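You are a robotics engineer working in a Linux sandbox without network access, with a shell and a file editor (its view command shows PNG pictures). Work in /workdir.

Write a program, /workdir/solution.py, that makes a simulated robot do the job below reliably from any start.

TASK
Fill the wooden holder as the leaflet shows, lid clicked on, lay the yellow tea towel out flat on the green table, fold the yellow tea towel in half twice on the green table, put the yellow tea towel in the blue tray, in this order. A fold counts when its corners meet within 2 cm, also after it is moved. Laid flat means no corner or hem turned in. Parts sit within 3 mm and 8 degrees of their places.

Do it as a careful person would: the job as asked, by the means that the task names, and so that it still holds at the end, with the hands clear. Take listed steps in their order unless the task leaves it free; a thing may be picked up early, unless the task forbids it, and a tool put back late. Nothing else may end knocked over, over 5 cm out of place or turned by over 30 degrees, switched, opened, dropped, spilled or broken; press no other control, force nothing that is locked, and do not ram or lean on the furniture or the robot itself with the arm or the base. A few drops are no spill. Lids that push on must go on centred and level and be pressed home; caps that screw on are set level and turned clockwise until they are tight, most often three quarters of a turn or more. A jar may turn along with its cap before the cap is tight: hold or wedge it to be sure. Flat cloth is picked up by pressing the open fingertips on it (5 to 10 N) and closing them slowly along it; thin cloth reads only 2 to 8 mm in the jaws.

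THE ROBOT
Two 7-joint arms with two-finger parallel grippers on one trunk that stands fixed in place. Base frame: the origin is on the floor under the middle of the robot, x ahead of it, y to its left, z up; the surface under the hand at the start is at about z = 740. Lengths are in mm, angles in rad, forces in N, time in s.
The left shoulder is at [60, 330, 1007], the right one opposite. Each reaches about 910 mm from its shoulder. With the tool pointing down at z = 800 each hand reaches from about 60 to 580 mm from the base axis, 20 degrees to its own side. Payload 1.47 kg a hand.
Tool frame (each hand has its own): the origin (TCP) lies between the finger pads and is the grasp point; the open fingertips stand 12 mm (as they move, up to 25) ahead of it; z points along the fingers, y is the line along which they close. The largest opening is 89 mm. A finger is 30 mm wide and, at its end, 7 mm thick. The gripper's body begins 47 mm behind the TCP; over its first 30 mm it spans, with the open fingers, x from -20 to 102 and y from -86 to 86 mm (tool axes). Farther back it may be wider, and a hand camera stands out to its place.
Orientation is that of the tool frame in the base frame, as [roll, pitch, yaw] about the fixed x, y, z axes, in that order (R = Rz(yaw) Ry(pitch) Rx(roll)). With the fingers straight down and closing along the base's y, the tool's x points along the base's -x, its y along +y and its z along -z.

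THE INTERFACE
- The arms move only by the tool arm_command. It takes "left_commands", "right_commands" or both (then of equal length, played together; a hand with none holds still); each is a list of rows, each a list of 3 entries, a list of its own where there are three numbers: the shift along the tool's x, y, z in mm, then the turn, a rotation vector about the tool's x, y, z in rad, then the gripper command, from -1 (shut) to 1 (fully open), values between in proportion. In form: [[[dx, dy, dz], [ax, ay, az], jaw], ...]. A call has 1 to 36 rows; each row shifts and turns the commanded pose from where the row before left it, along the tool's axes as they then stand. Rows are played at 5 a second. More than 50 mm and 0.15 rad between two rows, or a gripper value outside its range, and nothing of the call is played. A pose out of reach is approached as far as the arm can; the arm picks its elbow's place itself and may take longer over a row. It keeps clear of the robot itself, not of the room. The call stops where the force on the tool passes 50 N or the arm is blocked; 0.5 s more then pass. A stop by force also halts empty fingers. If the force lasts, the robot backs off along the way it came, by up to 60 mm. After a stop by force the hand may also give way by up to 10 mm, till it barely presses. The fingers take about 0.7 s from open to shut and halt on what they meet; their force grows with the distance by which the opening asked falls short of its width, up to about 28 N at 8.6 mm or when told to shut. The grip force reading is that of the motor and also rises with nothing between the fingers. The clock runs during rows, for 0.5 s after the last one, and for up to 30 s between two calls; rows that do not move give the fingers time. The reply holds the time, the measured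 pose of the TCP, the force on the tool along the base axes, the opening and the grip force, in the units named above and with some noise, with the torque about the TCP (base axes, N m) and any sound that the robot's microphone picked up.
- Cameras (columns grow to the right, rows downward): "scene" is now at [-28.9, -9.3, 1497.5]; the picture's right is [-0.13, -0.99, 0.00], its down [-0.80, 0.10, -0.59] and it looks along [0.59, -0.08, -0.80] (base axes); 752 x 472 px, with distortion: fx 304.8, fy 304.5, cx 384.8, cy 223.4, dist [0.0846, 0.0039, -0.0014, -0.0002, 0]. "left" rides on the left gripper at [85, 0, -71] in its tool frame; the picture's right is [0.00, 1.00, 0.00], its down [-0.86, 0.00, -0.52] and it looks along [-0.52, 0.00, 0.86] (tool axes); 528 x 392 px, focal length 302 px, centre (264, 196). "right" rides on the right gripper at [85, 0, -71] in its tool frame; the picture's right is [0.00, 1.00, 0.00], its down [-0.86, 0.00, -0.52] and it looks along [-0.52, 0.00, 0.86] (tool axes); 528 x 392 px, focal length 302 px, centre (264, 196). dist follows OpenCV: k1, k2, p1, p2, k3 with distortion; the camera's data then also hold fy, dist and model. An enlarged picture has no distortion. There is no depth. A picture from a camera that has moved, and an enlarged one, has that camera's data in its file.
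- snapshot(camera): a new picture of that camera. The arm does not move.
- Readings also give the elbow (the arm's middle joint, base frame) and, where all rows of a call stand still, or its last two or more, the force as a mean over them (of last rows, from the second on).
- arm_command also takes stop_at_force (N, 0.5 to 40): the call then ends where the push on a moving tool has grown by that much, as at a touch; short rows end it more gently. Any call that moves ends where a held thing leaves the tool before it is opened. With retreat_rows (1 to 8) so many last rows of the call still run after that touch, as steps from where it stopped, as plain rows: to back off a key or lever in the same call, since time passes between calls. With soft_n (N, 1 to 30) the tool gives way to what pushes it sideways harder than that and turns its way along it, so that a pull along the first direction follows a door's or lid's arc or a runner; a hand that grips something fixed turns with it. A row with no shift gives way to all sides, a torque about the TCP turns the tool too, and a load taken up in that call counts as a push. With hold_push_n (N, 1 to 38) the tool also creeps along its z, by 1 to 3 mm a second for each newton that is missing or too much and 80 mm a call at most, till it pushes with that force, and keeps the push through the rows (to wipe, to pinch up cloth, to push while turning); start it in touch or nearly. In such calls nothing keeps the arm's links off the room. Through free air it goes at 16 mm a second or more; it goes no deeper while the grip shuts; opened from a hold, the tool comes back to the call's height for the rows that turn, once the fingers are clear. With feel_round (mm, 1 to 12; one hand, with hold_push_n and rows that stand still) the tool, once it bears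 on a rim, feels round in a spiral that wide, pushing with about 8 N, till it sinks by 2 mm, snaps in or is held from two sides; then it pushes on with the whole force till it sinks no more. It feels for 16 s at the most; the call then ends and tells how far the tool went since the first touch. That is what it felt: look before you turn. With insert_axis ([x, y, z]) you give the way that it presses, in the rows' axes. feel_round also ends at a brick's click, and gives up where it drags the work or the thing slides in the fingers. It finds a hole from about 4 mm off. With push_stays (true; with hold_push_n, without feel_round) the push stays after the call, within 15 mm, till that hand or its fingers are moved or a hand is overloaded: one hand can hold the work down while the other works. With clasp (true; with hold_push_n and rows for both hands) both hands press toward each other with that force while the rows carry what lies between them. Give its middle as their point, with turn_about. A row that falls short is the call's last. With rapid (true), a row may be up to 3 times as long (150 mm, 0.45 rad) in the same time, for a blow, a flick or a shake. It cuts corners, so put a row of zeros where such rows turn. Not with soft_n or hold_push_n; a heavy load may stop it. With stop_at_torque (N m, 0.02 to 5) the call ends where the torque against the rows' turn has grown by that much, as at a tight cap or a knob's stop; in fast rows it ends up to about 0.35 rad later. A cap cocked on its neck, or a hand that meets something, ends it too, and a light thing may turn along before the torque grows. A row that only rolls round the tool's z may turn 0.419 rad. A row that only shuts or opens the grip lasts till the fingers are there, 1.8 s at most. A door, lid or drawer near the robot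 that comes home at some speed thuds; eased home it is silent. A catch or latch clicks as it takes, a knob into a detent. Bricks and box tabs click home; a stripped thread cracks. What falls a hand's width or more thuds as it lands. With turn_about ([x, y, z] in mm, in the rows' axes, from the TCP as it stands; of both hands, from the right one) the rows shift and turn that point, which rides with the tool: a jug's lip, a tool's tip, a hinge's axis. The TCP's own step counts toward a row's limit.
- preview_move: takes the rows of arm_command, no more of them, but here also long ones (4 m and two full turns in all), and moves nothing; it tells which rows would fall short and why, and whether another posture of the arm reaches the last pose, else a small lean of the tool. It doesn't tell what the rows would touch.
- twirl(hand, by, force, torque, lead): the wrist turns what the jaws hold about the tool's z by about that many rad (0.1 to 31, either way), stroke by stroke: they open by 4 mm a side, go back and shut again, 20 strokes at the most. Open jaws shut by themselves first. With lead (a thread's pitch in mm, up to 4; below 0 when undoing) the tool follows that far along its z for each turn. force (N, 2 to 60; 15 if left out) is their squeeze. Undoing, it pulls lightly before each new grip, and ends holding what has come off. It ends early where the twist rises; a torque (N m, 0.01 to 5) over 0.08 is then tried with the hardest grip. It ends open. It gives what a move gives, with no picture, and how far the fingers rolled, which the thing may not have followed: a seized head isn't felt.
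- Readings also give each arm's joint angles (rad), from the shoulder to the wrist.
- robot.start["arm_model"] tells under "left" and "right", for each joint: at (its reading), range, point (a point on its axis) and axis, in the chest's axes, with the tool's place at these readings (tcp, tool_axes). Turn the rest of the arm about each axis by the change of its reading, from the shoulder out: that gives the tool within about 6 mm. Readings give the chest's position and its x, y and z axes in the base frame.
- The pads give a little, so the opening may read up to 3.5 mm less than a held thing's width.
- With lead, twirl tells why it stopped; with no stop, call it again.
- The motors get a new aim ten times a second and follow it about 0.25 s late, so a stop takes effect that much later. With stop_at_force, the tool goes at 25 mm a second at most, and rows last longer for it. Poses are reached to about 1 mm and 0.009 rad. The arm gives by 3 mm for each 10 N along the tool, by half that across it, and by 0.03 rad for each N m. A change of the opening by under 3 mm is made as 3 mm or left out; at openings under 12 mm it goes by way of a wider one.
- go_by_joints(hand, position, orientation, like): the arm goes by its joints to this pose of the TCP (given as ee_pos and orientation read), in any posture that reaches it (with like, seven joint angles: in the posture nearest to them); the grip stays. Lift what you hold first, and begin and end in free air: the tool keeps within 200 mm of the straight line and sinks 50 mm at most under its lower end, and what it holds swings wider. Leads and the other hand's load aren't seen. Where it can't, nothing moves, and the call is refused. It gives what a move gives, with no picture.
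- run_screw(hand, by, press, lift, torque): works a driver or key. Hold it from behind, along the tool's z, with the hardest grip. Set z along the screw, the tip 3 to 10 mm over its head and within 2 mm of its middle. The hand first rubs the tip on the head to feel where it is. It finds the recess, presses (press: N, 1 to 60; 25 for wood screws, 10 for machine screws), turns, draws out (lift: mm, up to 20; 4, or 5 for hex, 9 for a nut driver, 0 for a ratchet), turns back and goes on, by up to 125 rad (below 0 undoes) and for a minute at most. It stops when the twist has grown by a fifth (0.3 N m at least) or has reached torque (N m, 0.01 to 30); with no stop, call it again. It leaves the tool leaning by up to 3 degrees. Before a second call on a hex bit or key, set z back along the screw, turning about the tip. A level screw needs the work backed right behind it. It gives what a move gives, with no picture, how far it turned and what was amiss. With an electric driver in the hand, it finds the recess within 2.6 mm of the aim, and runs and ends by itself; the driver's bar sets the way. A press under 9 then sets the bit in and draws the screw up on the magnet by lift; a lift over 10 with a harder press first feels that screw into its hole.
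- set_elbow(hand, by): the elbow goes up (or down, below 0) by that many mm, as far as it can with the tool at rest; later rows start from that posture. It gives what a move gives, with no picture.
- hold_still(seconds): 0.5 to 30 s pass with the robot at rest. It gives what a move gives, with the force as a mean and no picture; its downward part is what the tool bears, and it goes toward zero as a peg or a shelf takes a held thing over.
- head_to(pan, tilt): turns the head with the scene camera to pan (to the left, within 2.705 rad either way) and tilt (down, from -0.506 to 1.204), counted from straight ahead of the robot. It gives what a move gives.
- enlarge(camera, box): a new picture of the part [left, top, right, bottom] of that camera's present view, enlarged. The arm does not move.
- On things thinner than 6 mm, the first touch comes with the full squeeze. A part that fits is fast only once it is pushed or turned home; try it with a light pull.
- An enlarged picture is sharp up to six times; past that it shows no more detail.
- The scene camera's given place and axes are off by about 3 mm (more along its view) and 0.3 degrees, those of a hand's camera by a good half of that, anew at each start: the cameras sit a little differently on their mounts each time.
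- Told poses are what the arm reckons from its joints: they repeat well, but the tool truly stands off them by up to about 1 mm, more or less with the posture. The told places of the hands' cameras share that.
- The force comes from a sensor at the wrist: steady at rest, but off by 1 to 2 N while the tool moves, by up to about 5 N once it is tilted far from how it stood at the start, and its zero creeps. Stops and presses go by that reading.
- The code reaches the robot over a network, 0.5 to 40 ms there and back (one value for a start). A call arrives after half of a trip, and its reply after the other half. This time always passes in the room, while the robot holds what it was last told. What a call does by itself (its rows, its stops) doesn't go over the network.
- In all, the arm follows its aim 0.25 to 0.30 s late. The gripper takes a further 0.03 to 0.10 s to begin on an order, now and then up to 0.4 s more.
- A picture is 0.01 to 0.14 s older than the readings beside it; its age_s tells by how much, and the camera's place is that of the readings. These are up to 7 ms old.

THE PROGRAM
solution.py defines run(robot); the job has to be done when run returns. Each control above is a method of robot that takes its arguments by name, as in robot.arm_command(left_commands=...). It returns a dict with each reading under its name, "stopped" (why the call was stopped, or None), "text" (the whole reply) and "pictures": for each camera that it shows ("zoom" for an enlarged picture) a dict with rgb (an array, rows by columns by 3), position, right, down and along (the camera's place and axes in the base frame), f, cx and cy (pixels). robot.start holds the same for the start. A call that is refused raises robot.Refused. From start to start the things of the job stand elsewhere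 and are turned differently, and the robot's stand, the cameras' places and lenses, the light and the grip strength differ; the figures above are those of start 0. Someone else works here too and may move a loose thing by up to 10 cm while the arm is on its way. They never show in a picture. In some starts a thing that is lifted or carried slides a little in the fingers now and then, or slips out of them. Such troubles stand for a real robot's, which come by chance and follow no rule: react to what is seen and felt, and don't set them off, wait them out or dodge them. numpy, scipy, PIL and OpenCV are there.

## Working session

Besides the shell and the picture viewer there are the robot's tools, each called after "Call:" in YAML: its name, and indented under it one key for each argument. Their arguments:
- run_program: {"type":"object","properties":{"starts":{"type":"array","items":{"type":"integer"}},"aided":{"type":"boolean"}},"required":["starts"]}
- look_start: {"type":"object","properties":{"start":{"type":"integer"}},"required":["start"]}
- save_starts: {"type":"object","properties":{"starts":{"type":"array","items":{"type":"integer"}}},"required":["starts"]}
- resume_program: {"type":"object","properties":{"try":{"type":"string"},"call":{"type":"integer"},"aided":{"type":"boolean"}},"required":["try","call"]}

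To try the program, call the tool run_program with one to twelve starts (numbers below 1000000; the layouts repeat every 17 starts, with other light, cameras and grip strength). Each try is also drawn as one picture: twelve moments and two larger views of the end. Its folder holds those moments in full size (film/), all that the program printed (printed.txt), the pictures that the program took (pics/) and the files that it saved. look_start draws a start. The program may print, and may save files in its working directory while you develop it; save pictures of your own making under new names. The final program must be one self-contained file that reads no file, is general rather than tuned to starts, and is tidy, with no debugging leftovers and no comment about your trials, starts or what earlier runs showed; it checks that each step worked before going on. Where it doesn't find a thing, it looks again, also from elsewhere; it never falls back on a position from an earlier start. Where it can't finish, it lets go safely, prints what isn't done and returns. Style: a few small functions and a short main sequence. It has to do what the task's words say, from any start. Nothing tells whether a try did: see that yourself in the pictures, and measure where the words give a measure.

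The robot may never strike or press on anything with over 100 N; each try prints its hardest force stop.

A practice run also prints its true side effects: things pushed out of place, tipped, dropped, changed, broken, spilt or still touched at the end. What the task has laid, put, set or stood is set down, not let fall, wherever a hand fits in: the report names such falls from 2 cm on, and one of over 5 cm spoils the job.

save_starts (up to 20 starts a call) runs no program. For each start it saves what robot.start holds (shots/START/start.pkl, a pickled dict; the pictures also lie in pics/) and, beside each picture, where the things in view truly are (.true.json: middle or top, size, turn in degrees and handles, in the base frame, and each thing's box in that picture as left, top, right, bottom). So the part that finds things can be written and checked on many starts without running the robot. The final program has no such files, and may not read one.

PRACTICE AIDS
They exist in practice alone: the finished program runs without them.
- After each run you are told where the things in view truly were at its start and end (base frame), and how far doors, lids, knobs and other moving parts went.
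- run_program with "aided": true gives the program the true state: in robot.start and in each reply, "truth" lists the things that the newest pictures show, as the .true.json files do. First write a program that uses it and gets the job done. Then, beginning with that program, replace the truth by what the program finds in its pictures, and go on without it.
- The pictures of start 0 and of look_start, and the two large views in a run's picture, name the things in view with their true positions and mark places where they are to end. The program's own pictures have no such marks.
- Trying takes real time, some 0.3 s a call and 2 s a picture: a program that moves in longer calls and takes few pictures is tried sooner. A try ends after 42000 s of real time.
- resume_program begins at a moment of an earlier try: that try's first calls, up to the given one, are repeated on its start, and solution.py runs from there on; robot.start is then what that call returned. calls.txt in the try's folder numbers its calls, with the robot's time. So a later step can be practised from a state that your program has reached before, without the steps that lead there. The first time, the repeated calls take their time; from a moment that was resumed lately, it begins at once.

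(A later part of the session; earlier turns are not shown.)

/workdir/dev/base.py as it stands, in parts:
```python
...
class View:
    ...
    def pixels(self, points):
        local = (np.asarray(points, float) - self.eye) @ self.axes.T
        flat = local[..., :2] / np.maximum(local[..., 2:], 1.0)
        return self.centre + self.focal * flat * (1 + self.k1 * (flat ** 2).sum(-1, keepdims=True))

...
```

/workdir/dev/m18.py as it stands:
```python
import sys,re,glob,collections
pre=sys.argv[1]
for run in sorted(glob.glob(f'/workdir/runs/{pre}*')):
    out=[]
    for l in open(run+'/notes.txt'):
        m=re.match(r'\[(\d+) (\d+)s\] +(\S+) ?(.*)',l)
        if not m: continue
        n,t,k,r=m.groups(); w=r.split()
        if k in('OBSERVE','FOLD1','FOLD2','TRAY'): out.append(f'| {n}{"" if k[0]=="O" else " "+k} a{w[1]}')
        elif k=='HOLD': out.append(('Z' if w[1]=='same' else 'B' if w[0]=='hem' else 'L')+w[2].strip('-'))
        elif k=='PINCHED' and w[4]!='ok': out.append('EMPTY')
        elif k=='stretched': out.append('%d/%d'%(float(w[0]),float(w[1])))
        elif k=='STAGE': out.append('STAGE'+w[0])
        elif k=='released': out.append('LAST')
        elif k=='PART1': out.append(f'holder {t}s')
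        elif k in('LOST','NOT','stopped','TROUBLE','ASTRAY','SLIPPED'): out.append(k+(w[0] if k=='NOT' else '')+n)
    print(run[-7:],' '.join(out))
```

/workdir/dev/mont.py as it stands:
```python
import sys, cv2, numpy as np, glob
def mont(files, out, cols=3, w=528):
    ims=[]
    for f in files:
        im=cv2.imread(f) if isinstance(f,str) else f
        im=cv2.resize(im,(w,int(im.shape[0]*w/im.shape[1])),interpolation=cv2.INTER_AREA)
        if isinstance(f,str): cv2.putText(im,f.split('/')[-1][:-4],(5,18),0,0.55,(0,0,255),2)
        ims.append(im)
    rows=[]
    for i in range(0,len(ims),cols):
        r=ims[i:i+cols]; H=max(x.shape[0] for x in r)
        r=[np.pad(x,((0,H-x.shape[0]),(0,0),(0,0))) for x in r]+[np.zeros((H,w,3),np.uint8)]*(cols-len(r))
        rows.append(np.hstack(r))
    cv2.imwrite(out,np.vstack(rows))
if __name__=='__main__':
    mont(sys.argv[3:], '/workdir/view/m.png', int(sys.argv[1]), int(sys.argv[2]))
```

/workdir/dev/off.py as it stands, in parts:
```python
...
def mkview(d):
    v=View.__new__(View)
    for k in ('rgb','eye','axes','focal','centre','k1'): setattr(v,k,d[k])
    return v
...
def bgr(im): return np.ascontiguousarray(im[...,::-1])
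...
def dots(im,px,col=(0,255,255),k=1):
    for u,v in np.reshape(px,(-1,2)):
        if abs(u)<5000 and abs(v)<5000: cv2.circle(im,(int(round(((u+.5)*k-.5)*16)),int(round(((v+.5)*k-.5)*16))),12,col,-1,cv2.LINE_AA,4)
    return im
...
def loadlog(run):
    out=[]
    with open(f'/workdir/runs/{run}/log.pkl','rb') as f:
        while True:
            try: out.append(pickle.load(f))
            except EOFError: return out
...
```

```bash
cd /workdir/dev; cat m53.py; python3 m53.py 088 2>&1 | tail -50; python3 - <<'E'
from off import *
ims=[]
for r in (164,167,170,173):
    for d in loadlog(f'088_start{r}'):
        if d['tag']=='front':
            v=mkview(d); im=cv2.resize(bgr(v.rgb),None,fx=2,fy=2); f={164:425,167:375,170:375,173:275}[r]
            dots(im,v.pixels([[f,y,740] for y in range(180,420,20)]),(0,0,255),2); dots(im,v.pixels([[f-10,y,740] for y in range(190,420,20)]),(0,255,255),2); ims.append(im); print(v.eye)
mont(ims,'/workdir/view/m.png',2,800)
E
```

```text
from off import *
import off
off.note=lambda *a:None
for run in sorted(glob.glob('/workdir/runs/085_*')+glob.glob('/workdir/runs/071_*')):
    run=os.path.basename(run); L=loadlog(run)
    for i,d in enumerate(L):
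        if d['tag']=='side':
            C=np.array(d['truth']['own_corners'],float)[:,:2]; xy=d['xy']; o,al=turned(C-xy,-d['outward']).T
            own=o>-100
            if own.sum()!=2 or np.ptp(al[own])<400: continue
            hand='left' if d['outward']>0 else 'right'; s=np.sign(-d['outward'])
            b=next((e for e in L[i:i+5] if e['tag']=='balance' and e['hand']==hand),None)
            if b is None: continue
            o2,a2=turned(np.array(b['truth']['own_corners'],float)[:,:2]-b['xy'],-b['outward']).T
            view=mkview(d); cloth=Cloth(view,xy-290,xy+290)
            depth, along = turned(cloth.grid.xy[cloth.mask] - xy, -d['outward']).T
            hem = depth[abs(along) < 15].max(); band = along[(depth < hem - 20) & (depth > hem - 70)]
            mid,length=band.mean(),np.sqrt(12)*band.std()
            aim=turned(b['xy']-xy,-d['outward'])[1]
            u=np.arange(-length/2+4,length/2-4); P=np.stack(np.meshgrid(hem-np.arange(12,60,2),mid+u,indexing='ij'),-1)
            pr=sample(tints(view)[1],view.pixels(at_height(xy+turned(P,d['outward']),TABLE+1))).mean(0); pr-=pr.mean()
            per=np.arange(30,55,.05); P0=per[np.argmax([abs((pr*np.exp(2j*np.pi*u/p)).sum()) for p in per])]
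            w=pr*np.exp(2j*np.pi*u/P0); n=int(2*P0); m=len(u)//2
            a,c,e=w[:n].sum(),w[m-n//2:m+n//2].sum(),w[-n:].sum()
            d1,d2=np.angle(c/a)*P0/2/np.pi,np.angle(c/e)*P0/2/np.pi
            print(run[9:],d['n'],hand[0],'len %d/%d'%(np.ptp(al[own]),length),'aim-true %5.1f'%(s*(aim-al[own].mean())),'mid-true %4.1f'%(s*(mid-al[own].mean())),'per %.1f'%P0,'mat %4.1f'%(s*(d1+d2)/2),'aim-mat %5.1f'%(s*(aim-mid-(d1+d2)/2)),'in %d'%(o[own].mean()-turned(b['xy']-xy,-d['outward'])[0]),'uneven %d'%(s*a2[o2>-100].sum()))
139 525 l len 455/456 aim-true  -0.6 mid-true -1.2 per 39.6 mat  0.9 aim-mat  -0.2 in 25 uneven 0
139 528 r len 448/459 aim-true   0.4 mid-true  0.2 per 40.0 mat  1.2 aim-mat  -1.0 in 16 uneven -3
140 338 l len 451/457 aim-true   2.4 mid-true  2.4 per 39.6 mat  1.5 aim-mat  -1.5 in 22 uneven -4
140 341 r len 453/462 aim-true  -7.1 mid-true -4.5 per 40.1 mat  1.5 aim-mat  -4.0 in 20 uneven 29
140 562 l len 449/458 aim-true   3.8 mid-true  2.6 per 39.6 mat  1.6 aim-mat  -0.4 in 21 uneven 0
140 565 r len 452/464 aim-true  -7.7 mid-true -5.2 per 40.0 mat  1.6 aim-mat  -4.1 in 20 uneven 41
141 390 l len 445/457 aim-true   2.4 mid-true  1.6 per 39.8 mat  1.1 aim-mat  -0.3 in 24 uneven 0
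141 393 r len 456/458 aim-true  -0.2 mid-true -0.1 per 39.7 mat  0.6 aim-mat  -0.7 in 23 uneven 0
141 610 l len 451/459 aim-true   3.2 mid-true  3.7 per 40.0 mat  0.8 aim-mat  -1.3 in 23 uneven -1
141 613 r len 455/457 aim-true  -0.6 mid-true  0.1 per 39.6 mat  1.0 aim-mat  -1.7 in 23 uneven 1
142 339 l len 454/455 aim-true   1.7 mid-true -0.6 per 39.5 mat  1.4 aim-mat   0.8 in 23 uneven 0
142 342 r len 451/457 aim-true   1.5 mid-true  0.2 per 39.7 mat  1.3 aim-mat   0.0 in 24 uneven 0
143 380 l len 450/457 aim-true   2.4 mid-true  1.2 per 40.1 mat -0.1 aim-mat   1.4 in 25 uneven -1
143 383 r len 446/448 aim-true   1.2 mid-true -3.6 per 39.8 mat  0.8 aim-mat   4.0 in 23 uneven -1
143 670 l len 456/460 aim-true  -1.9 mid-true -0.1 per 40.0 mat  0.6 aim-mat  -2.3 in 24 uneven 0
143 673 r len 442/451 aim-true   2.6 mid-true -1.3 per 39.0 mat  4.9 aim-mat  -0.9 in 29 uneven 0
144 504 l len 453/461 aim-true   0.3 mid-true  1.7 per 39.9 mat  1.4 aim-mat  -2.8 in 23 uneven -1
144 507 r len 453/463 aim-true  -1.3 mid-true  2.0 per 40.2 mat  1.6 aim-mat  -4.8 in 25 uneven 0
144 753 l len 451/460 aim-true  -2.5 mid-true -0.2 per 40.0 mat  0.9 aim-mat  -3.2 in 20 uneven 1
144 756 r len 451/461 aim-true   0.9 mid-true  2.6 per 39.9 mat  1.2 aim-mat  -2.9 in 26 uneven 0
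147 462 l len 448/453 aim-true   2.9 mid-true  0.8 per 39.2 mat  2.1 aim-mat   0.0 in 28 uneven 0
147 465 r len 453/454 aim-true   0.6 mid-true -1.0 per 39.4 mat  1.6 aim-mat  -0.0 in 27 uneven 2
147 720 l len 446/451 aim-true   3.3 mid-true  1.0 per 39.9 mat -1.8 aim-mat   4.1 in 20 uneven -4
147 723 r len 443/447 aim-true   5.9 mid-true  0.2 per 38.9 mat -1.8 aim-mat   7.6 in 31 uneven -1
148 424 l len 453/460 aim-true  -1.6 mid-true -1.2 per 39.9 mat  0.8 aim-mat  -1.1 in 21 uneven 32
148 427 r len 450/462 aim-true  -0.4 mid-true  1.3 per 40.0 mat  1.2 aim-mat  -2.9 in 22 uneven 4
148 506 l len 452/461 aim-true  -3.4 mid-true -2.1 per 39.8 mat  1.2 aim-mat  -2.6 in 22 uneven 4
148 509 r len 449/461 aim-true  -0.9 mid-true  0.2 per 40.2 mat  1.0 aim-mat  -2.0 in 15 uneven 26
149 400 l len 454/462 aim-true  -2.1 mid-true -0.3 per 40.2 mat  0.6 aim-mat  -2.4 in 21 uneven 0
149 403 r len 455/458 aim-true   0.3 mid-true  0.6 per 39.6 mat  1.1 aim-mat  -1.4 in 25 uneven -1
151 393 l len 450/452 aim-true   1.8 mid-true -1.2 per 39.4 mat  0.7 aim-mat   2.3 in 24 uneven 3
151 396 r len 451/456 aim-true  -2.4 mid-true -2.5 per 39.7 mat  1.6 aim-mat  -1.5 in 25 uneven 3
155 296 l len 449/455 aim-true   1.0 mid-true -1.1 per 39.5 mat  2.0 aim-mat   0.1 in 24 uneven -1
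155 299 r len 455/457 aim-true   1.6 mid-true  1.3 per 39.7 mat  1.3 aim-mat  -0.9 in 22 uneven -1
159 406 l len 453/459 aim-true   1.0 mid-true  1.2 per 39.9 mat  0.6 aim-mat  -0.9 in 23 uneven -6
159 409 r len 446/463 aim-true  -0.9 mid-true  1.9 per 39.9 mat  1.5 aim-mat  -4.3 in 22 uneven 20
159 546 l len 455/459 aim-true   1.8 mid-true  2.1 per 39.8 mat  0.8 aim-mat  -1.1 in 22 uneven -1
159 549 r len 448/459 aim-true  -4.0 mid-true -2.3 per 40.0 mat  1.3 aim-mat  -3.1 in 23 uneven 3
160 407 l len 454/462 aim-true  -3.2 mid-true -0.8 per 39.9 mat  1.0 aim-mat  -3.4 in 20 uneven 3
160 410 r len 451/458 aim-true  -3.9 mid-true -3.5 per 39.7 mat  1.5 aim-mat  -1.9 in 23 uneven 4
160 580 l len 452/459 aim-true  -1.9 mid-true -0.4 per 39.9 mat  1.0 aim-mat  -2.6 in 21 uneven 0
160 583 r len 453/458 aim-true  -4.1 mid-true -3.7 per 39.6 mat  1.7 aim-mat  -2.1 in 23 uneven 1
161 425 l len 444/452 aim-true   6.3 mid-true  3.0 per 39.4 mat  3.3 aim-mat   0.0 in 21 uneven 0
161 428 r len 453/455 aim-true  -0.2 mid-true -2.0 per 39.5 mat  0.5 aim-mat   1.3 in 24 uneven 3
161 605 l len 451/456 aim-true   3.6 mid-true  1.7 per 39.5 mat  1.5 aim-mat   0.4 in 24 uneven 0
161 608 r len 449/453 aim-true   2.6 mid-true -0.7 per 39.1 mat  1.6 aim-mat   1.7 in 27 uneven 1
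162 330 l len 447/455 aim-true   3.6 mid-true  2.4 per 39.3 mat  1.5 aim-mat  -0.2 in 22 uneven 0
162 333 r len 451/462 aim-true  -0.1 mid-true  1.6 per 40.2 mat  1.5 aim-mat  -3.2 in 21 uneven 0
163 286 l len 453/460 aim-true  -0.7 mid-true  2.1 per 39.8 mat  1.0 aim-mat  -3.7 in 25 uneven 3
163 289 r len 451/456 aim-true   0.7 mid-true  0.4 per 39.6 mat  1.5 aim-mat  -1.1 in 18 uneven 1
[ 560.8  292.5 1008.7]
[ 514.3  291.8 1010.5]
[ 513.2  294.2 1009.9]
[ 415.1  290.1 1011.9]
```

View /workdir/view/m.png

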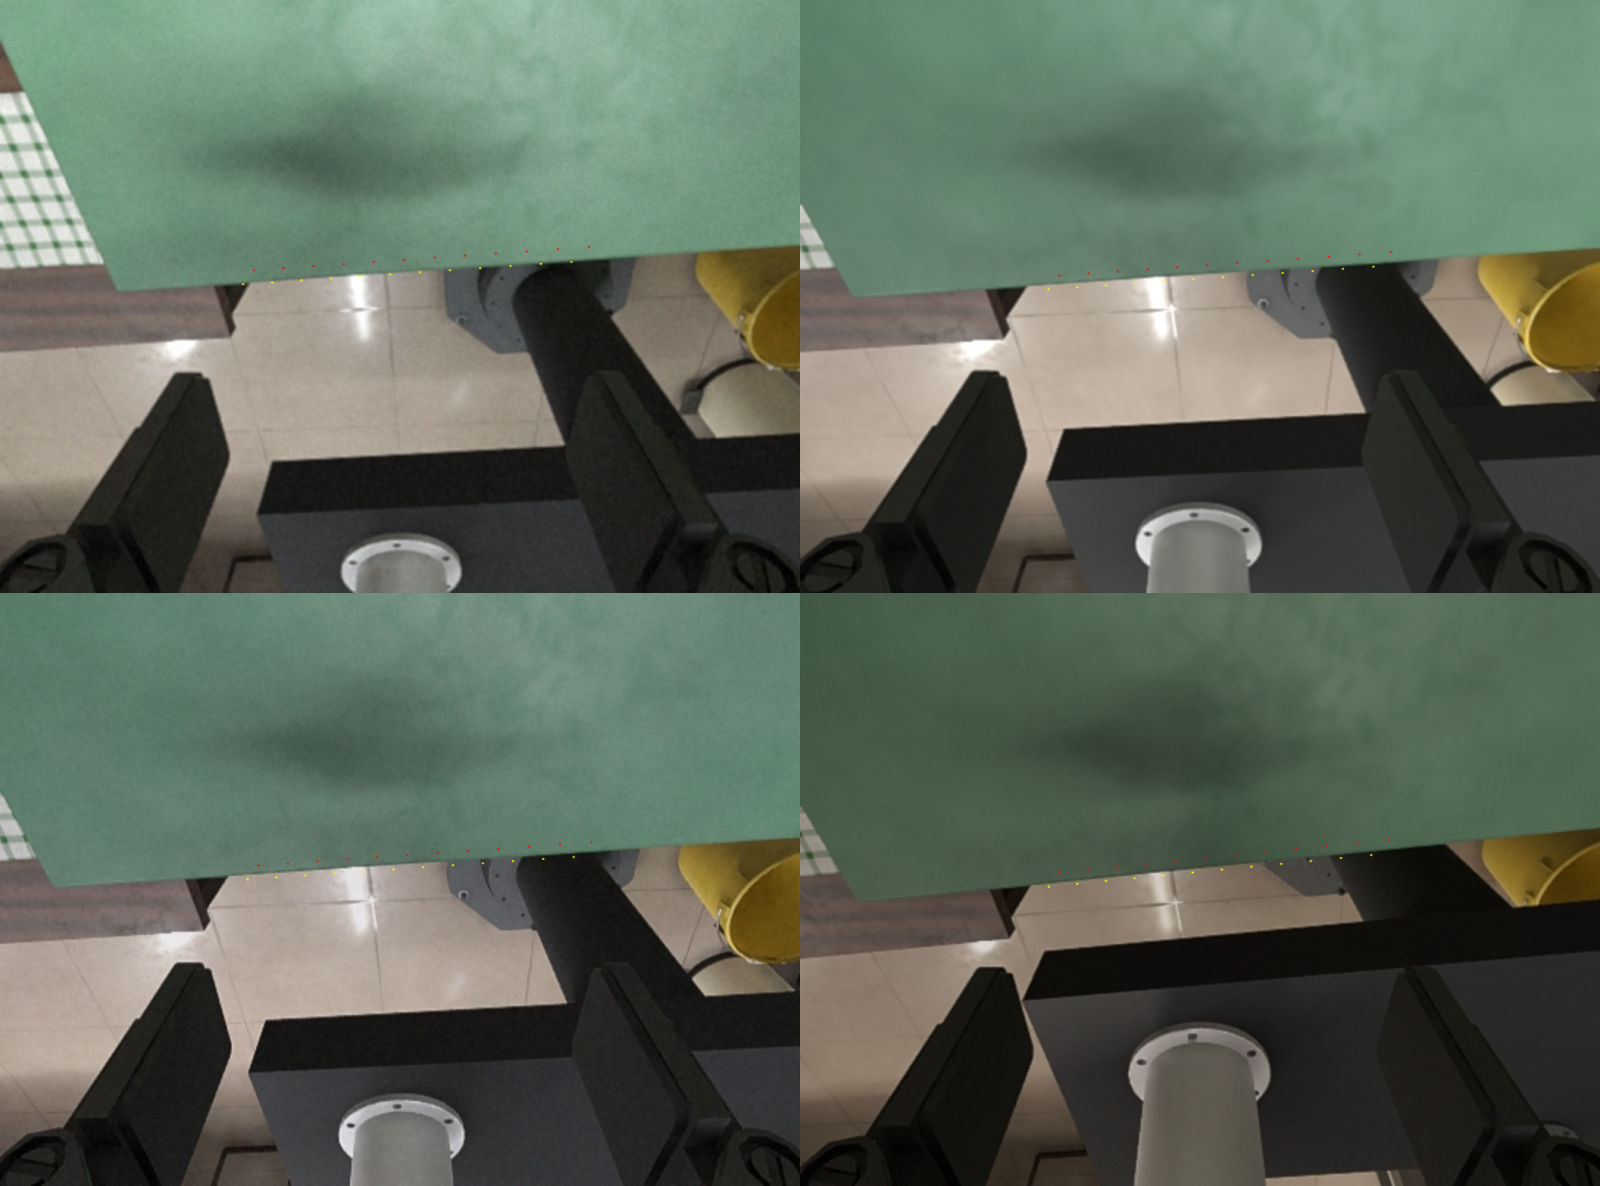

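```bash
cd /workdir/dev; sed -i "s#sorted(glob.glob('/workdir/runs/085_\*')+glob.glob('/workdir/runs/071_\*'))#sorted(r for p in sys.argv[1:] for r in glob.glob('/workdir/runs/'+p+'*'))#" m53.py; python3 m53.py 088; grep -h -E "folded\? 1|FOLD1|UNEVEN" ../runs/088_*/notes.txt | cut -c1-190
```

```text
164 498 l len 454/457 aim-true   5.3 mid-true  0.1 per 39.8 mat  1.0 aim-mat   4.2 in 26 uneven -13
164 501 r len 454/459 aim-true   5.8 mid-true -0.2 per 39.8 mat  0.8 aim-mat   5.2 in 20 uneven 1
164 622 l len 453/459 aim-true   6.2 mid-true  0.6 per 39.9 mat  0.5 aim-mat   5.0 in 25 uneven -7
164 625 r len 454/458 aim-true   6.2 mid-true  0.2 per 39.8 mat  1.0 aim-mat   5.0 in 21 uneven -39
164 706 l len 454/458 aim-true   6.6 mid-true  0.6 per 39.7 mat  1.1 aim-mat   4.8 in 26 uneven -30
164 709 r len 455/458 aim-true   4.3 mid-true -0.4 per 39.8 mat  0.8 aim-mat   3.9 in 21 uneven 3
165 442 l len 456/462 aim-true   4.6 mid-true -0.7 per 40.1 mat  0.2 aim-mat   5.1 in 24 uneven 0
165 445 r len 457/458 aim-true   7.0 mid-true  2.1 per 39.8 mat  0.5 aim-mat   4.4 in 18 uneven -26
165 683 l len 456/462 aim-true   2.0 mid-true -1.8 per 40.2 mat  0.9 aim-mat   2.9 in 25 uneven 1
165 686 r len 455/460 aim-true   6.0 mid-true  0.3 per 39.9 mat  0.2 aim-mat   5.5 in 19 uneven 3
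166 467 l len 455/463 aim-true   3.9 mid-true -1.6 per 40.2 mat  1.1 aim-mat   4.4 in 22 uneven -20
166 470 r len 451/460 aim-true   4.2 mid-true -1.2 per 39.9 mat  1.2 aim-mat   4.2 in 24 uneven -1
167 371 l len 443/452 aim-true   7.7 mid-true  3.1 per 39.3 mat -0.6 aim-mat   5.2 in 25 uneven -3
167 374 r len 450/462 aim-true   4.1 mid-true -1.6 per 40.2 mat -0.8 aim-mat   6.5 in 18 uneven -4
167 455 l len 453/458 aim-true   7.9 mid-true  2.0 per 39.9 mat  0.7 aim-mat   5.2 in 23 uneven -30
167 458 r len 455/463 aim-true   1.9 mid-true -3.0 per 40.2 mat  1.2 aim-mat   3.8 in 21 uneven 1
167 624 l len 455/457 aim-true   7.4 mid-true  1.7 per 39.8 mat  1.2 aim-mat   4.6 in 25 uneven -10
167 627 r len 455/464 aim-true   1.4 mid-true -4.0 per 40.2 mat  1.2 aim-mat   4.2 in 22 uneven 7
167 708 l len 454/458 aim-true   5.6 mid-true  0.2 per 39.9 mat  0.7 aim-mat   4.7 in 23 uneven 1
167 711 r len 456/463 aim-true   1.7 mid-true -3.4 per 40.2 mat  1.2 aim-mat   3.9 in 24 uneven 2
168 396 l len 455/462 aim-true   7.8 mid-true  2.0 per 40.1 mat  0.2 aim-mat   5.6 in 24 uneven 1
168 399 r len 457/462 aim-true   3.5 mid-true -1.9 per 40.2 mat  1.1 aim-mat   4.3 in 26 uneven 1
169 490 l len 453/459 aim-true   6.5 mid-true  1.3 per 40.2 mat -0.4 aim-mat   5.6 in 21 uneven -2
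169 493 r len 455/460 aim-true   6.2 mid-true  0.9 per 40.0 mat  1.2 aim-mat   4.1 in 21 uneven 0
170 359 l len 452/459 aim-true   6.1 mid-true  0.2 per 39.9 mat  1.2 aim-mat   4.7 in 23 uneven -3
170 362 r len 455/460 aim-true   7.3 mid-true  2.0 per 40.1 mat  1.4 aim-mat   3.9 in 28 uneven -26
170 442 l len 452/455 aim-true   4.8 mid-true -0.4 per 40.0 mat  0.4 aim-mat   4.8 in 28 uneven -14
170 445 r len 456/464 aim-true   6.1 mid-true  0.9 per 40.3 mat  0.8 aim-mat   4.5 in 25 uneven 0
171 467 l len 455/457 aim-true   5.9 mid-true  0.0 per 39.6 mat  0.9 aim-mat   4.9 in 26 uneven -36
171 470 r len 456/460 aim-true   8.1 mid-true  3.1 per 40.0 mat -0.1 aim-mat   5.1 in 21 uneven -3
172 433 l len 456/461 aim-true   4.0 mid-true -1.7 per 40.2 mat  1.3 aim-mat   4.4 in 24 uneven 1
172 436 r len 457/457 aim-true   8.5 mid-true  3.1 per 39.6 mat  0.6 aim-mat   4.8 in 25 uneven -7
174 518 l len 455/462 aim-true   7.9 mid-true  2.8 per 40.2 mat  0.9 aim-mat   4.2 in 27 uneven 1
174 521 r len 452/457 aim-true   3.0 mid-true -1.6 per 39.7 mat  1.1 aim-mat   3.5 in 26 uneven 0
175 451 l len 454/458 aim-true   8.0 mid-true  2.2 per 39.9 mat  1.0 aim-mat   4.8 in 23 uneven -12
175 454 r len 443/446 aim-true   2.5 mid-true -2.8 per 39.3 mat  3.9 aim-mat   1.4 in 23 uneven 11
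175 535 l len 452/454 aim-true   4.5 mid-true -0.2 per 39.7 mat  1.4 aim-mat   3.3 in 23 uneven 4
175 538 r len 455/453 aim-true   0.7 mid-true -4.3 per 39.5 mat  2.3 aim-mat   2.6 in 23 uneven 1
[523 1083s] FOLD1 area 76 [334. 227. 315. 217.] [0.8, 0.64, 0.28, 0.05, 0.05] [[519, 243, 745], [428, -63, 741], [425, -79, 743], [495, 227, 741]] open 0.52 top 759.0 sides [319.  16. 314.  
[523 1083s] folded? 1 False [0.05, 0.64, 0.8, 0.28] 15.62
[641 1367s] UNEVEN 33.0
[731 1564s] FOLD1 area 77 [314. 229. 304. 245.] [0.68, 0.1, 0.08, 0.07, 0.06] [[505, 220, 746], [432, -89, 741], [427, -113, 741], [470, 200, 741]] open 0.53 top 759.0 sides [318.  25. 316. 
[731 1564s] folded? 1 False [0.07, 0.68, 0.1, 0.08] 25.0
[461 922s] UNEVEN 25.0
[708 1539s] FOLD1 area 73 [316. 227. 310. 225.] [0.85, 0.81, 0.73, 0.69] [[338, -90, 746], [399, 220, 746], [400, 220, 741], [336, -92, 741]] open 0.51 top 752.0 sides [316.   5. 318.   6.] 
[708 1539s] folded? 1 True [0.85, 0.81, 0.69, 0.73] 0.0
[486 941s] UNEVEN 21.0
[396 689s] FOLD1 area 74 [317. 229. 313. 220.] [0.63, 0.46, 0.37, 0.24] [[388, -93, 741], [446, 214, 741], [454, 226, 741], [388, -82, 747]] open 0.52 top 751.0 sides [312.  14. 315.  13.] d
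[396 689s] folded? 1 True [0.24, 0.46, 0.63, 0.37] 0.0
[474 868s] UNEVEN 24.0
[649 1301s] FOLD1 area 75 [327. 222. 313. 216.] [0.68, 0.36, 0.16, 0.07, 0.05] [[461, 229, 744], [388, -80, 741], [387, -91, 744], [447, 216, 741]] open 0.51 top 760.0 sides [318.  11. 313. 
[649 1301s] folded? 1 True [0.07, 0.68, 0.36, 0.16] 182.81
[733 1489s] FOLD1 area 74 [318. 226. 312. 226.] [0.8, 0.77, 0.65, 0.59] [[447, 218, 745], [386, -91, 745], [386, -97, 742], [445, 215, 741]] open 0.51 top 752.0 sides [315.   7. 318.   5.] d
[733 1489s] folded? 1 True [0.65, 0.77, 0.8, 0.59] 0.0
[421 788s] FOLD1 area 73 [320. 228. 307. 229.] [0.82, 0.75, 0.64, 0.4] [[504, 204, 742], [432, -103, 742], [432, -111, 741], [505, 197, 741]] open 0.51 top 756.0 sides [315.   8. 317.   7.] 
[421 788s] folded? 1 True [0.64, 0.75, 0.82, 0.4] 0.0
[515 1052s] FOLD1 area 75 [319. 224. 317. 227.] [0.68, 0.65, 0.31, 0.19] [[442, 221, 743], [384, -89, 743], [388, -94, 743], [441, 212, 741]] open 0.5 top 766.0 sides [315.   6. 311.   9.] d
[515 1052s] folded? 1 True [0.65, 0.68, 0.31, 0.19] 23.44
[378 679s] UNEVEN 22.0
[467 869s] FOLD1 area 76 [311. 226. 311. 238.] [0.81, 0.72, 0.51, 0.07, 0.04] [[393, -99, 741], [445, 209, 741], [476, 226, 741], [396, -83, 741]] open 0.51 top 756.0 sides [312.  35. 319.  
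[467 869s] folded? 1 False [0.07, 0.81, 0.51, 0.72] 18.75
[486 913s] UNEVEN 30.0
[458 906s] FOLD1 area 79 [314. 238. 311. 227.] [0.67, 0.62, 0.14, 0.05, 0.05] [[399, -119, 741], [438, 197, 741], [444, 220, 741], [376, -88, 742]] open 0.53 top 763.0 sides [318.  24. 315. 
[458 906s] folded? 1 False [0.62, 0.05, 0.14, 0.67] 73.44
[543 1105s] FOLD1 area 75 [314. 231. 314. 233.] [0.9, 0.81, 0.79, 0.11] [[503, 221, 744], [437, -87, 745], [440, -87, 741], [510, 223, 743]] open 0.5 top 765.0 sides [315.   5. 318.   7.] di
[543 1105s] folded? 1 True [0.81, 0.79, 0.9, 0.11] 135.94
[476 937s] FOLD1 area 76 [311. 222. 310. 233.] [0.71, 0.45, 0.11, 0.07, 0.06] [[433, -145, 741], [481, 164, 742], [501, 176, 741], [435, -133, 742]] open 0.51 top 759.0 sides [313.  23. 316.
[476 937s] folded? 1 True [0.07, 0.71, 0.45, 0.11] 40.62
[560 1133s] FOLD1 area 73 [317. 227. 311. 229.] [0.79, 0.76, 0.71, 0.51] [[438, -137, 741], [503, 174, 742], [501, 175, 744], [439, -135, 745]] open 0.51 top 755.0 sides [318.   3. 316.   5.
[560 1133s] folded? 1 True [0.71, 0.76, 0.51, 0.79] 0.0
```

```bash
cd /workdir/dev; grep -E "^\[(46[0-9]|47[0-9]|53[0-9]|54[0-9]) " ../runs/088_start173/notes.txt | cut -c1-230; grep -E "^\[(5[1-9][0-9]) " ../runs/088_start169/notes.txt | cut -c1-230;  python3 m28.py 6 0.8 088_start173:440:700 > /dev/null
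```

```text
[464 905s] OBSERVE area 117 [314. 362. 316. 353.] [0.52, 0.27, 0.27, 0.11, 0.09] [[256, 153, 654], [259, -160, 651], [627, -168, 741], [617, 134, 741]] open 0.84 top 747.0 sides [313. 379. 302. 372.] diag [498. 472.]
[464 905s] place [518.06  -5.  ] 0.0 17.0
[464 905s] leeway [-40.] [17.]
[471 919s] SLID [114.91   4.8    0.01] [array([ 1.1 , -0.08,  1.3 , -0.  ,  0.01, -0.01]), array([ 0.59,  0.52,  1.8 , -0.  ,  0.01,  0.  ])] [array([-2.5,  0.2,  8.7]), array([-2. ,  0. ,  7.1])]
[478 927s] OBSERVE area 147 [313. 459. 315. 447.] [0.8, 0.67, 0.46, 0.11, 0.09] [[287, 157, 741], [287, -158, 741], [743, -161, 741], [729, 140, 741]] open 1.0 top 746.0 sides [315. 456. 301. 442.] diag [556. 533.]
[478 927s] place [518.06  -5.  ] 0.0 17.0
[478 927s] leeway [16.46] [17.]
[478 927s] folded? 0 True [0.67, 0.8, 0.46, 0.11] 0.0
[478 927s] place [518.06 -20.  ] 0.0 17.0
[478 927s] HOLD hem flip lr 8.31 l1.0 [319.0, 133.0] miss 40 r1.0 [320.0, -138.0] miss 38 [-1.51  0.    0.  ] [-1.58  0.    0.  ]
[535 1100s] OBSERVE area 117 [314. 364. 316. 347.] [0.56, 0.27, 0.25, 0.1, 0.1] [[257, 157, 651], [259, -156, 653], [629, -159, 741], [613, 143, 741]] open 0.84 top 746.0 sides [313. 380. 302. 367.] diag [496. 472.]
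[535 1100s] place [518.06  -5.  ] 0.0 17.0
[535 1100s] leeway [-40.] [17.]
[542 1117s] SLID [116.82  -2.19  -0.  ] [array([-0.37, -0.75,  1.2 ,  0.01,  0.  ,  0.  ]), array([ 1.15,  1.35,  1.6 , -0.  ,  0.  , -0.  ])] [array([-1.8,  0.8,  8.9]), array([-1.9,  0. ,  8.3])]
[549 1125s] OBSERVE area 147 [313. 458. 314. 446.] [0.79, 0.66, 0.41, 0.12] [[287, 156, 741], [288, -158, 741], [745, -161, 741], [728, 139, 741]] open 1.0 top 746.0 sides [314. 457. 300. 441.] diag [557. 531.]
[549 1125s] place [518.06  -5.  ] 0.0 17.0
[549 1125s] leeway [16.16] [17.]
[549 1125s] folded? 0 True [0.66, 0.79, 0.41, 0.12] 0.0
[549 1125s] place [518.06 -20.  ] 0.0 17.0
[549 1125s] HOLD hem flip lr 9.04 l1.0 [320.0, 131.0] miss 41 r1.0 [321.0, -138.0] miss 39 [-1.51  0.    0.  ] [-1.57  0.    0.  ]
[515 1052s] FOLD1 area 75 [319. 224. 317. 227.] [0.68, 0.65, 0.31, 0.19] [[442, 221, 743], [384, -89, 743], [388, -94, 743], [441, 212, 741]] open 0.5 top 766.0 sides [315.   6. 311.   9.] diag [320. 306.]
[515 1052s] folded? 1 True [0.65, 0.68, 0.31, 0.19] 23.44
[515 1052s] STAGE 2
[515 1052s] pivot [535.88  55.  ] [221.93] [492.38  55.  ] [40.]
[522 1070s] SLID [-34.52  10.86  -1.39] [array([ 1.7 , -0.25,  1.9 ,  0.01,  0.  , -0.  ]), array([ 1.94,  1.25,  1.6 , -0.  ,  0.01,  0.  ])] [array([-1.5,  2. ,  8.3]), array([ 0.8, -1.2,  7.7])]
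[529 1078s] TURNED area 68 [225. 290. 224. 294.] [0.67, 0.5, 0.25, 0.24] [[651, 171, 743], [342, 172, 727], [349, 167, 713], [641, 170, 741]] open 0.49 top 752.0 sides [309.  16. 293.  10.] diag [304. 299.]
[529 1078s] jutting? [490.05  58.74] [-2.32  0.  ] -0.01 365.88
[532 1086s]   under across [267. -42. -35. 257.] along [-194. -195. -190. -193.] z [  3. -13. -26.   1.] w 88.8 88.8
[535 1092s]   shut across [300.  -1.  10. 290.] along [-191. -189. -185. -191.] z [ 3. 34. 10.  1.] w 4.4 10.7
[537 1096s]   BALANCE left 132.0 165.0 -33.0 true [161.  -3.  -2. 151.] out [-31. -25. -21. -31.] z [  3. 129. 103.   1.]
[538 1096s]   BALANCE right 137.0 168.0 -31.0 true [] out [] z []
[538 1096s] ends {'left': array([612.97, 138.4 ]), 'right': array([614.99, -24.76])} {'left': np.float64(32.844977669963384), 'right': np.float64(33.79710858992286)} [[642, 169, 743], [479, 164, 869], [479, 160, 843], [632, 169, 7
[540 1100s]   carried across [38.  1. -1. 29.] along [-29. -25. -21. -29.] z [ 2. 47. 22.  1.] w 3.3 10.7
[540 1100s] laid [604.06 138.85  14.2 ] [[642, 168, 742], [605, 164, 787], [603, 160, 762], [633, 168, 741]]
[541 1101s]    release at [array([644.16, 138.74,  12.05]), array([647.55, -24.14,  15.37])]
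[549 1111s] FOLD2 area 37 [226. 159. 224. 155.] [0.64, 0.62, 0.47, 0.38] [[641, 170, 743], [645, 167, 746], [635, 161, 760], [631, 170, 741]] open 0.25 top 762.0 sides [ 6. 18. 21. 10.] diag [20. 15.]
[549 1111s] folded? 2 True [0.38, 0.62, 0.64, 0.47] 10.94
[549 1111s] STAGE 3
[549 1111s] jutting? [571.22  56.99] [123.84   0.  ] -1.58 365.88
[559 1133s] JUTTED area 34 [154. 215. 152. 217.] [0.46, 0.38, 0.22, 0.2] [[342, 128, 730], [343, 131, 734], [346, 115, 765], [343, 118, 728]] open 0.26 top 765.0 sides [ 5. 35. 37. 10.] diag [38. 14.]
[559 1133s] jutting? [458.44  51.41] [11.06  0.  ] -0.01 365.88
[569 1149s] JUTTED area 33 [156. 206. 153. 208.] [0.48, 0.43, 0.24, 0.21] [[346, 128, 715], [343, 130, 721], [335, 112, 761], [349, 117, 713]] open 0.26 top 762.0 sides [ 7. 45. 50. 12.] diag [50. 16.]
[569 1149s] jutting? [449.9   50.66] [2.52 0.  ] -0.0 365.88
[572 1158s]   under across [31. 34. 42. 28.] along [62. 64. 46. 51.] z [-25. -19.  21. -27.] w 40.0 88.8
[575 1163s]   shut across [ 4. 14. 10. -1.] along [55. 62. 58. 49.] z [  1.  10.  16. -29.] w 40.0 3.3
[581 1179s]   carried [[853, -339, 941], [846, -325, 959], [854, -325, 973], [871, -340, 918]] open 0.09 top 977.0 sides [24. 16. 59. 29.] diag [35. 50.]
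[584 1185s]   carried [[648, -379, 797], [641, -365, 812], [655, -363, 832], [664, -379, 772]] open 0.22 top 834.0 sides [22. 24. 63. 30.] diag [39. 48.]
[587 1187s]   carried [[598, -389, 745], [588, -372, 767], [591, -377, 773], [637, -377, 745]] open 0.24 top 781.0 sides [30.  8. 54. 41.] diag [31. 54.]
[589 1188s]    release at [array([ 597.72, -435.52,   42.88])]
[595 1196s] TRAY area 38 [142. 230. 156. 232.] [0.31, 0.31, 0.28, 0.12] [[597, -389, 745], [586, -373, 745], [586, -377, 750], [637, -376, 745]] open 0.25 top 768.0 sides [19.  6. 51. 42.] diag [17. 51.]
[595 1196s] in tray? 5.74 37878.12 [141.94 229.58 155.99 232.17]
[597 1201s] holder [707.73 356.31 740.12   4.58   0.     0.  ] [707.66 356.35 739.88   1.44   0.     0.  ]
[597 1201s] check round stamp [-0.16 -0.42  0.    0.    0.    0.  ] 0.62
[597 1201s] check square stamp [-0.44  1.04  0.    0.01  0.    0.  ] 0.68
[597 1201s] check triangular stamp [-0.91  0.06  0.   -0.1   0.    0.  ] 0.65
[597 1201s] check oblong stamp [-0.27 -1.01  0.   -0.    0.    0.  ] 0.8
[597 1201s] check tiny ring [-0.16 -0.33  0.    0.    0.    0.  ] 0.74
[597 1201s] check lid [-0.52 -0.07  0.    0.    0.    0.  ] 0.86
[598 1204s] real 2948.54
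```

View /workdir/view/m.png

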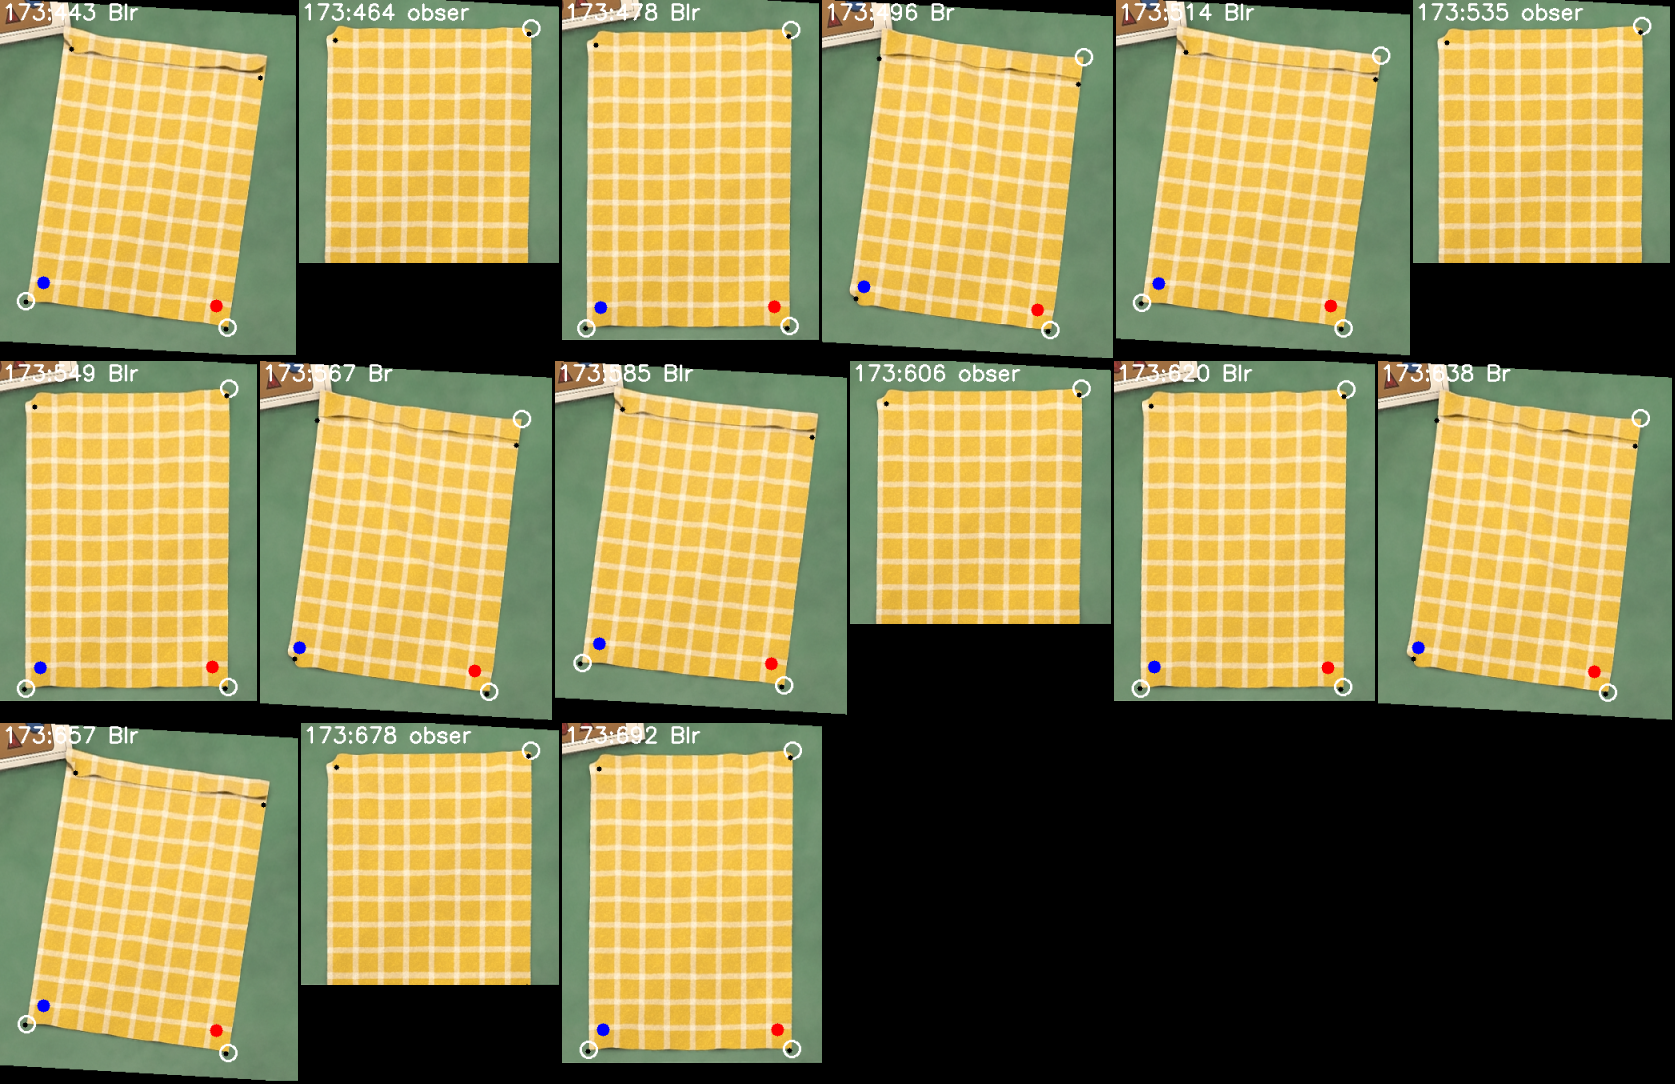

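```bash
cd /workdir/dev; python3 m18.py 085_start153; python3 m28.py 7 0.6 085_start153:290:800 088_start173:350:430 > /dev/null
```

```text
tart153 holder 259s | 211 a32 L 327/155 | 237 a65 Bl 216/300 | 257 a63 Z 243/460 | 277 a101 B 262/235 | 297 a95 Bl 275/265 | 317 a108 Zlr 232/465 | 336 a113 Zl 267/310 | 356 a120 Bl 266/275 | 376 a121 Bl 258/265 | 396 a111 Zl 252/425 | 415 a118 Zl 228/275 | 435 a111 Zlr EMPTY | 451 a109 L 424/200 | 476 a85 Br 196/425 | 495 a99 Bl 256/260 | 515 a112 Zl 246/460 | 535 a116 Blr 225/410 | 554 a120 Zl 271/310 | 575 a110 B 273/265 | 595 a116 Zl 196/465 | 614 a103 Z 265/290 | 634 a112 TROUBLE634
```

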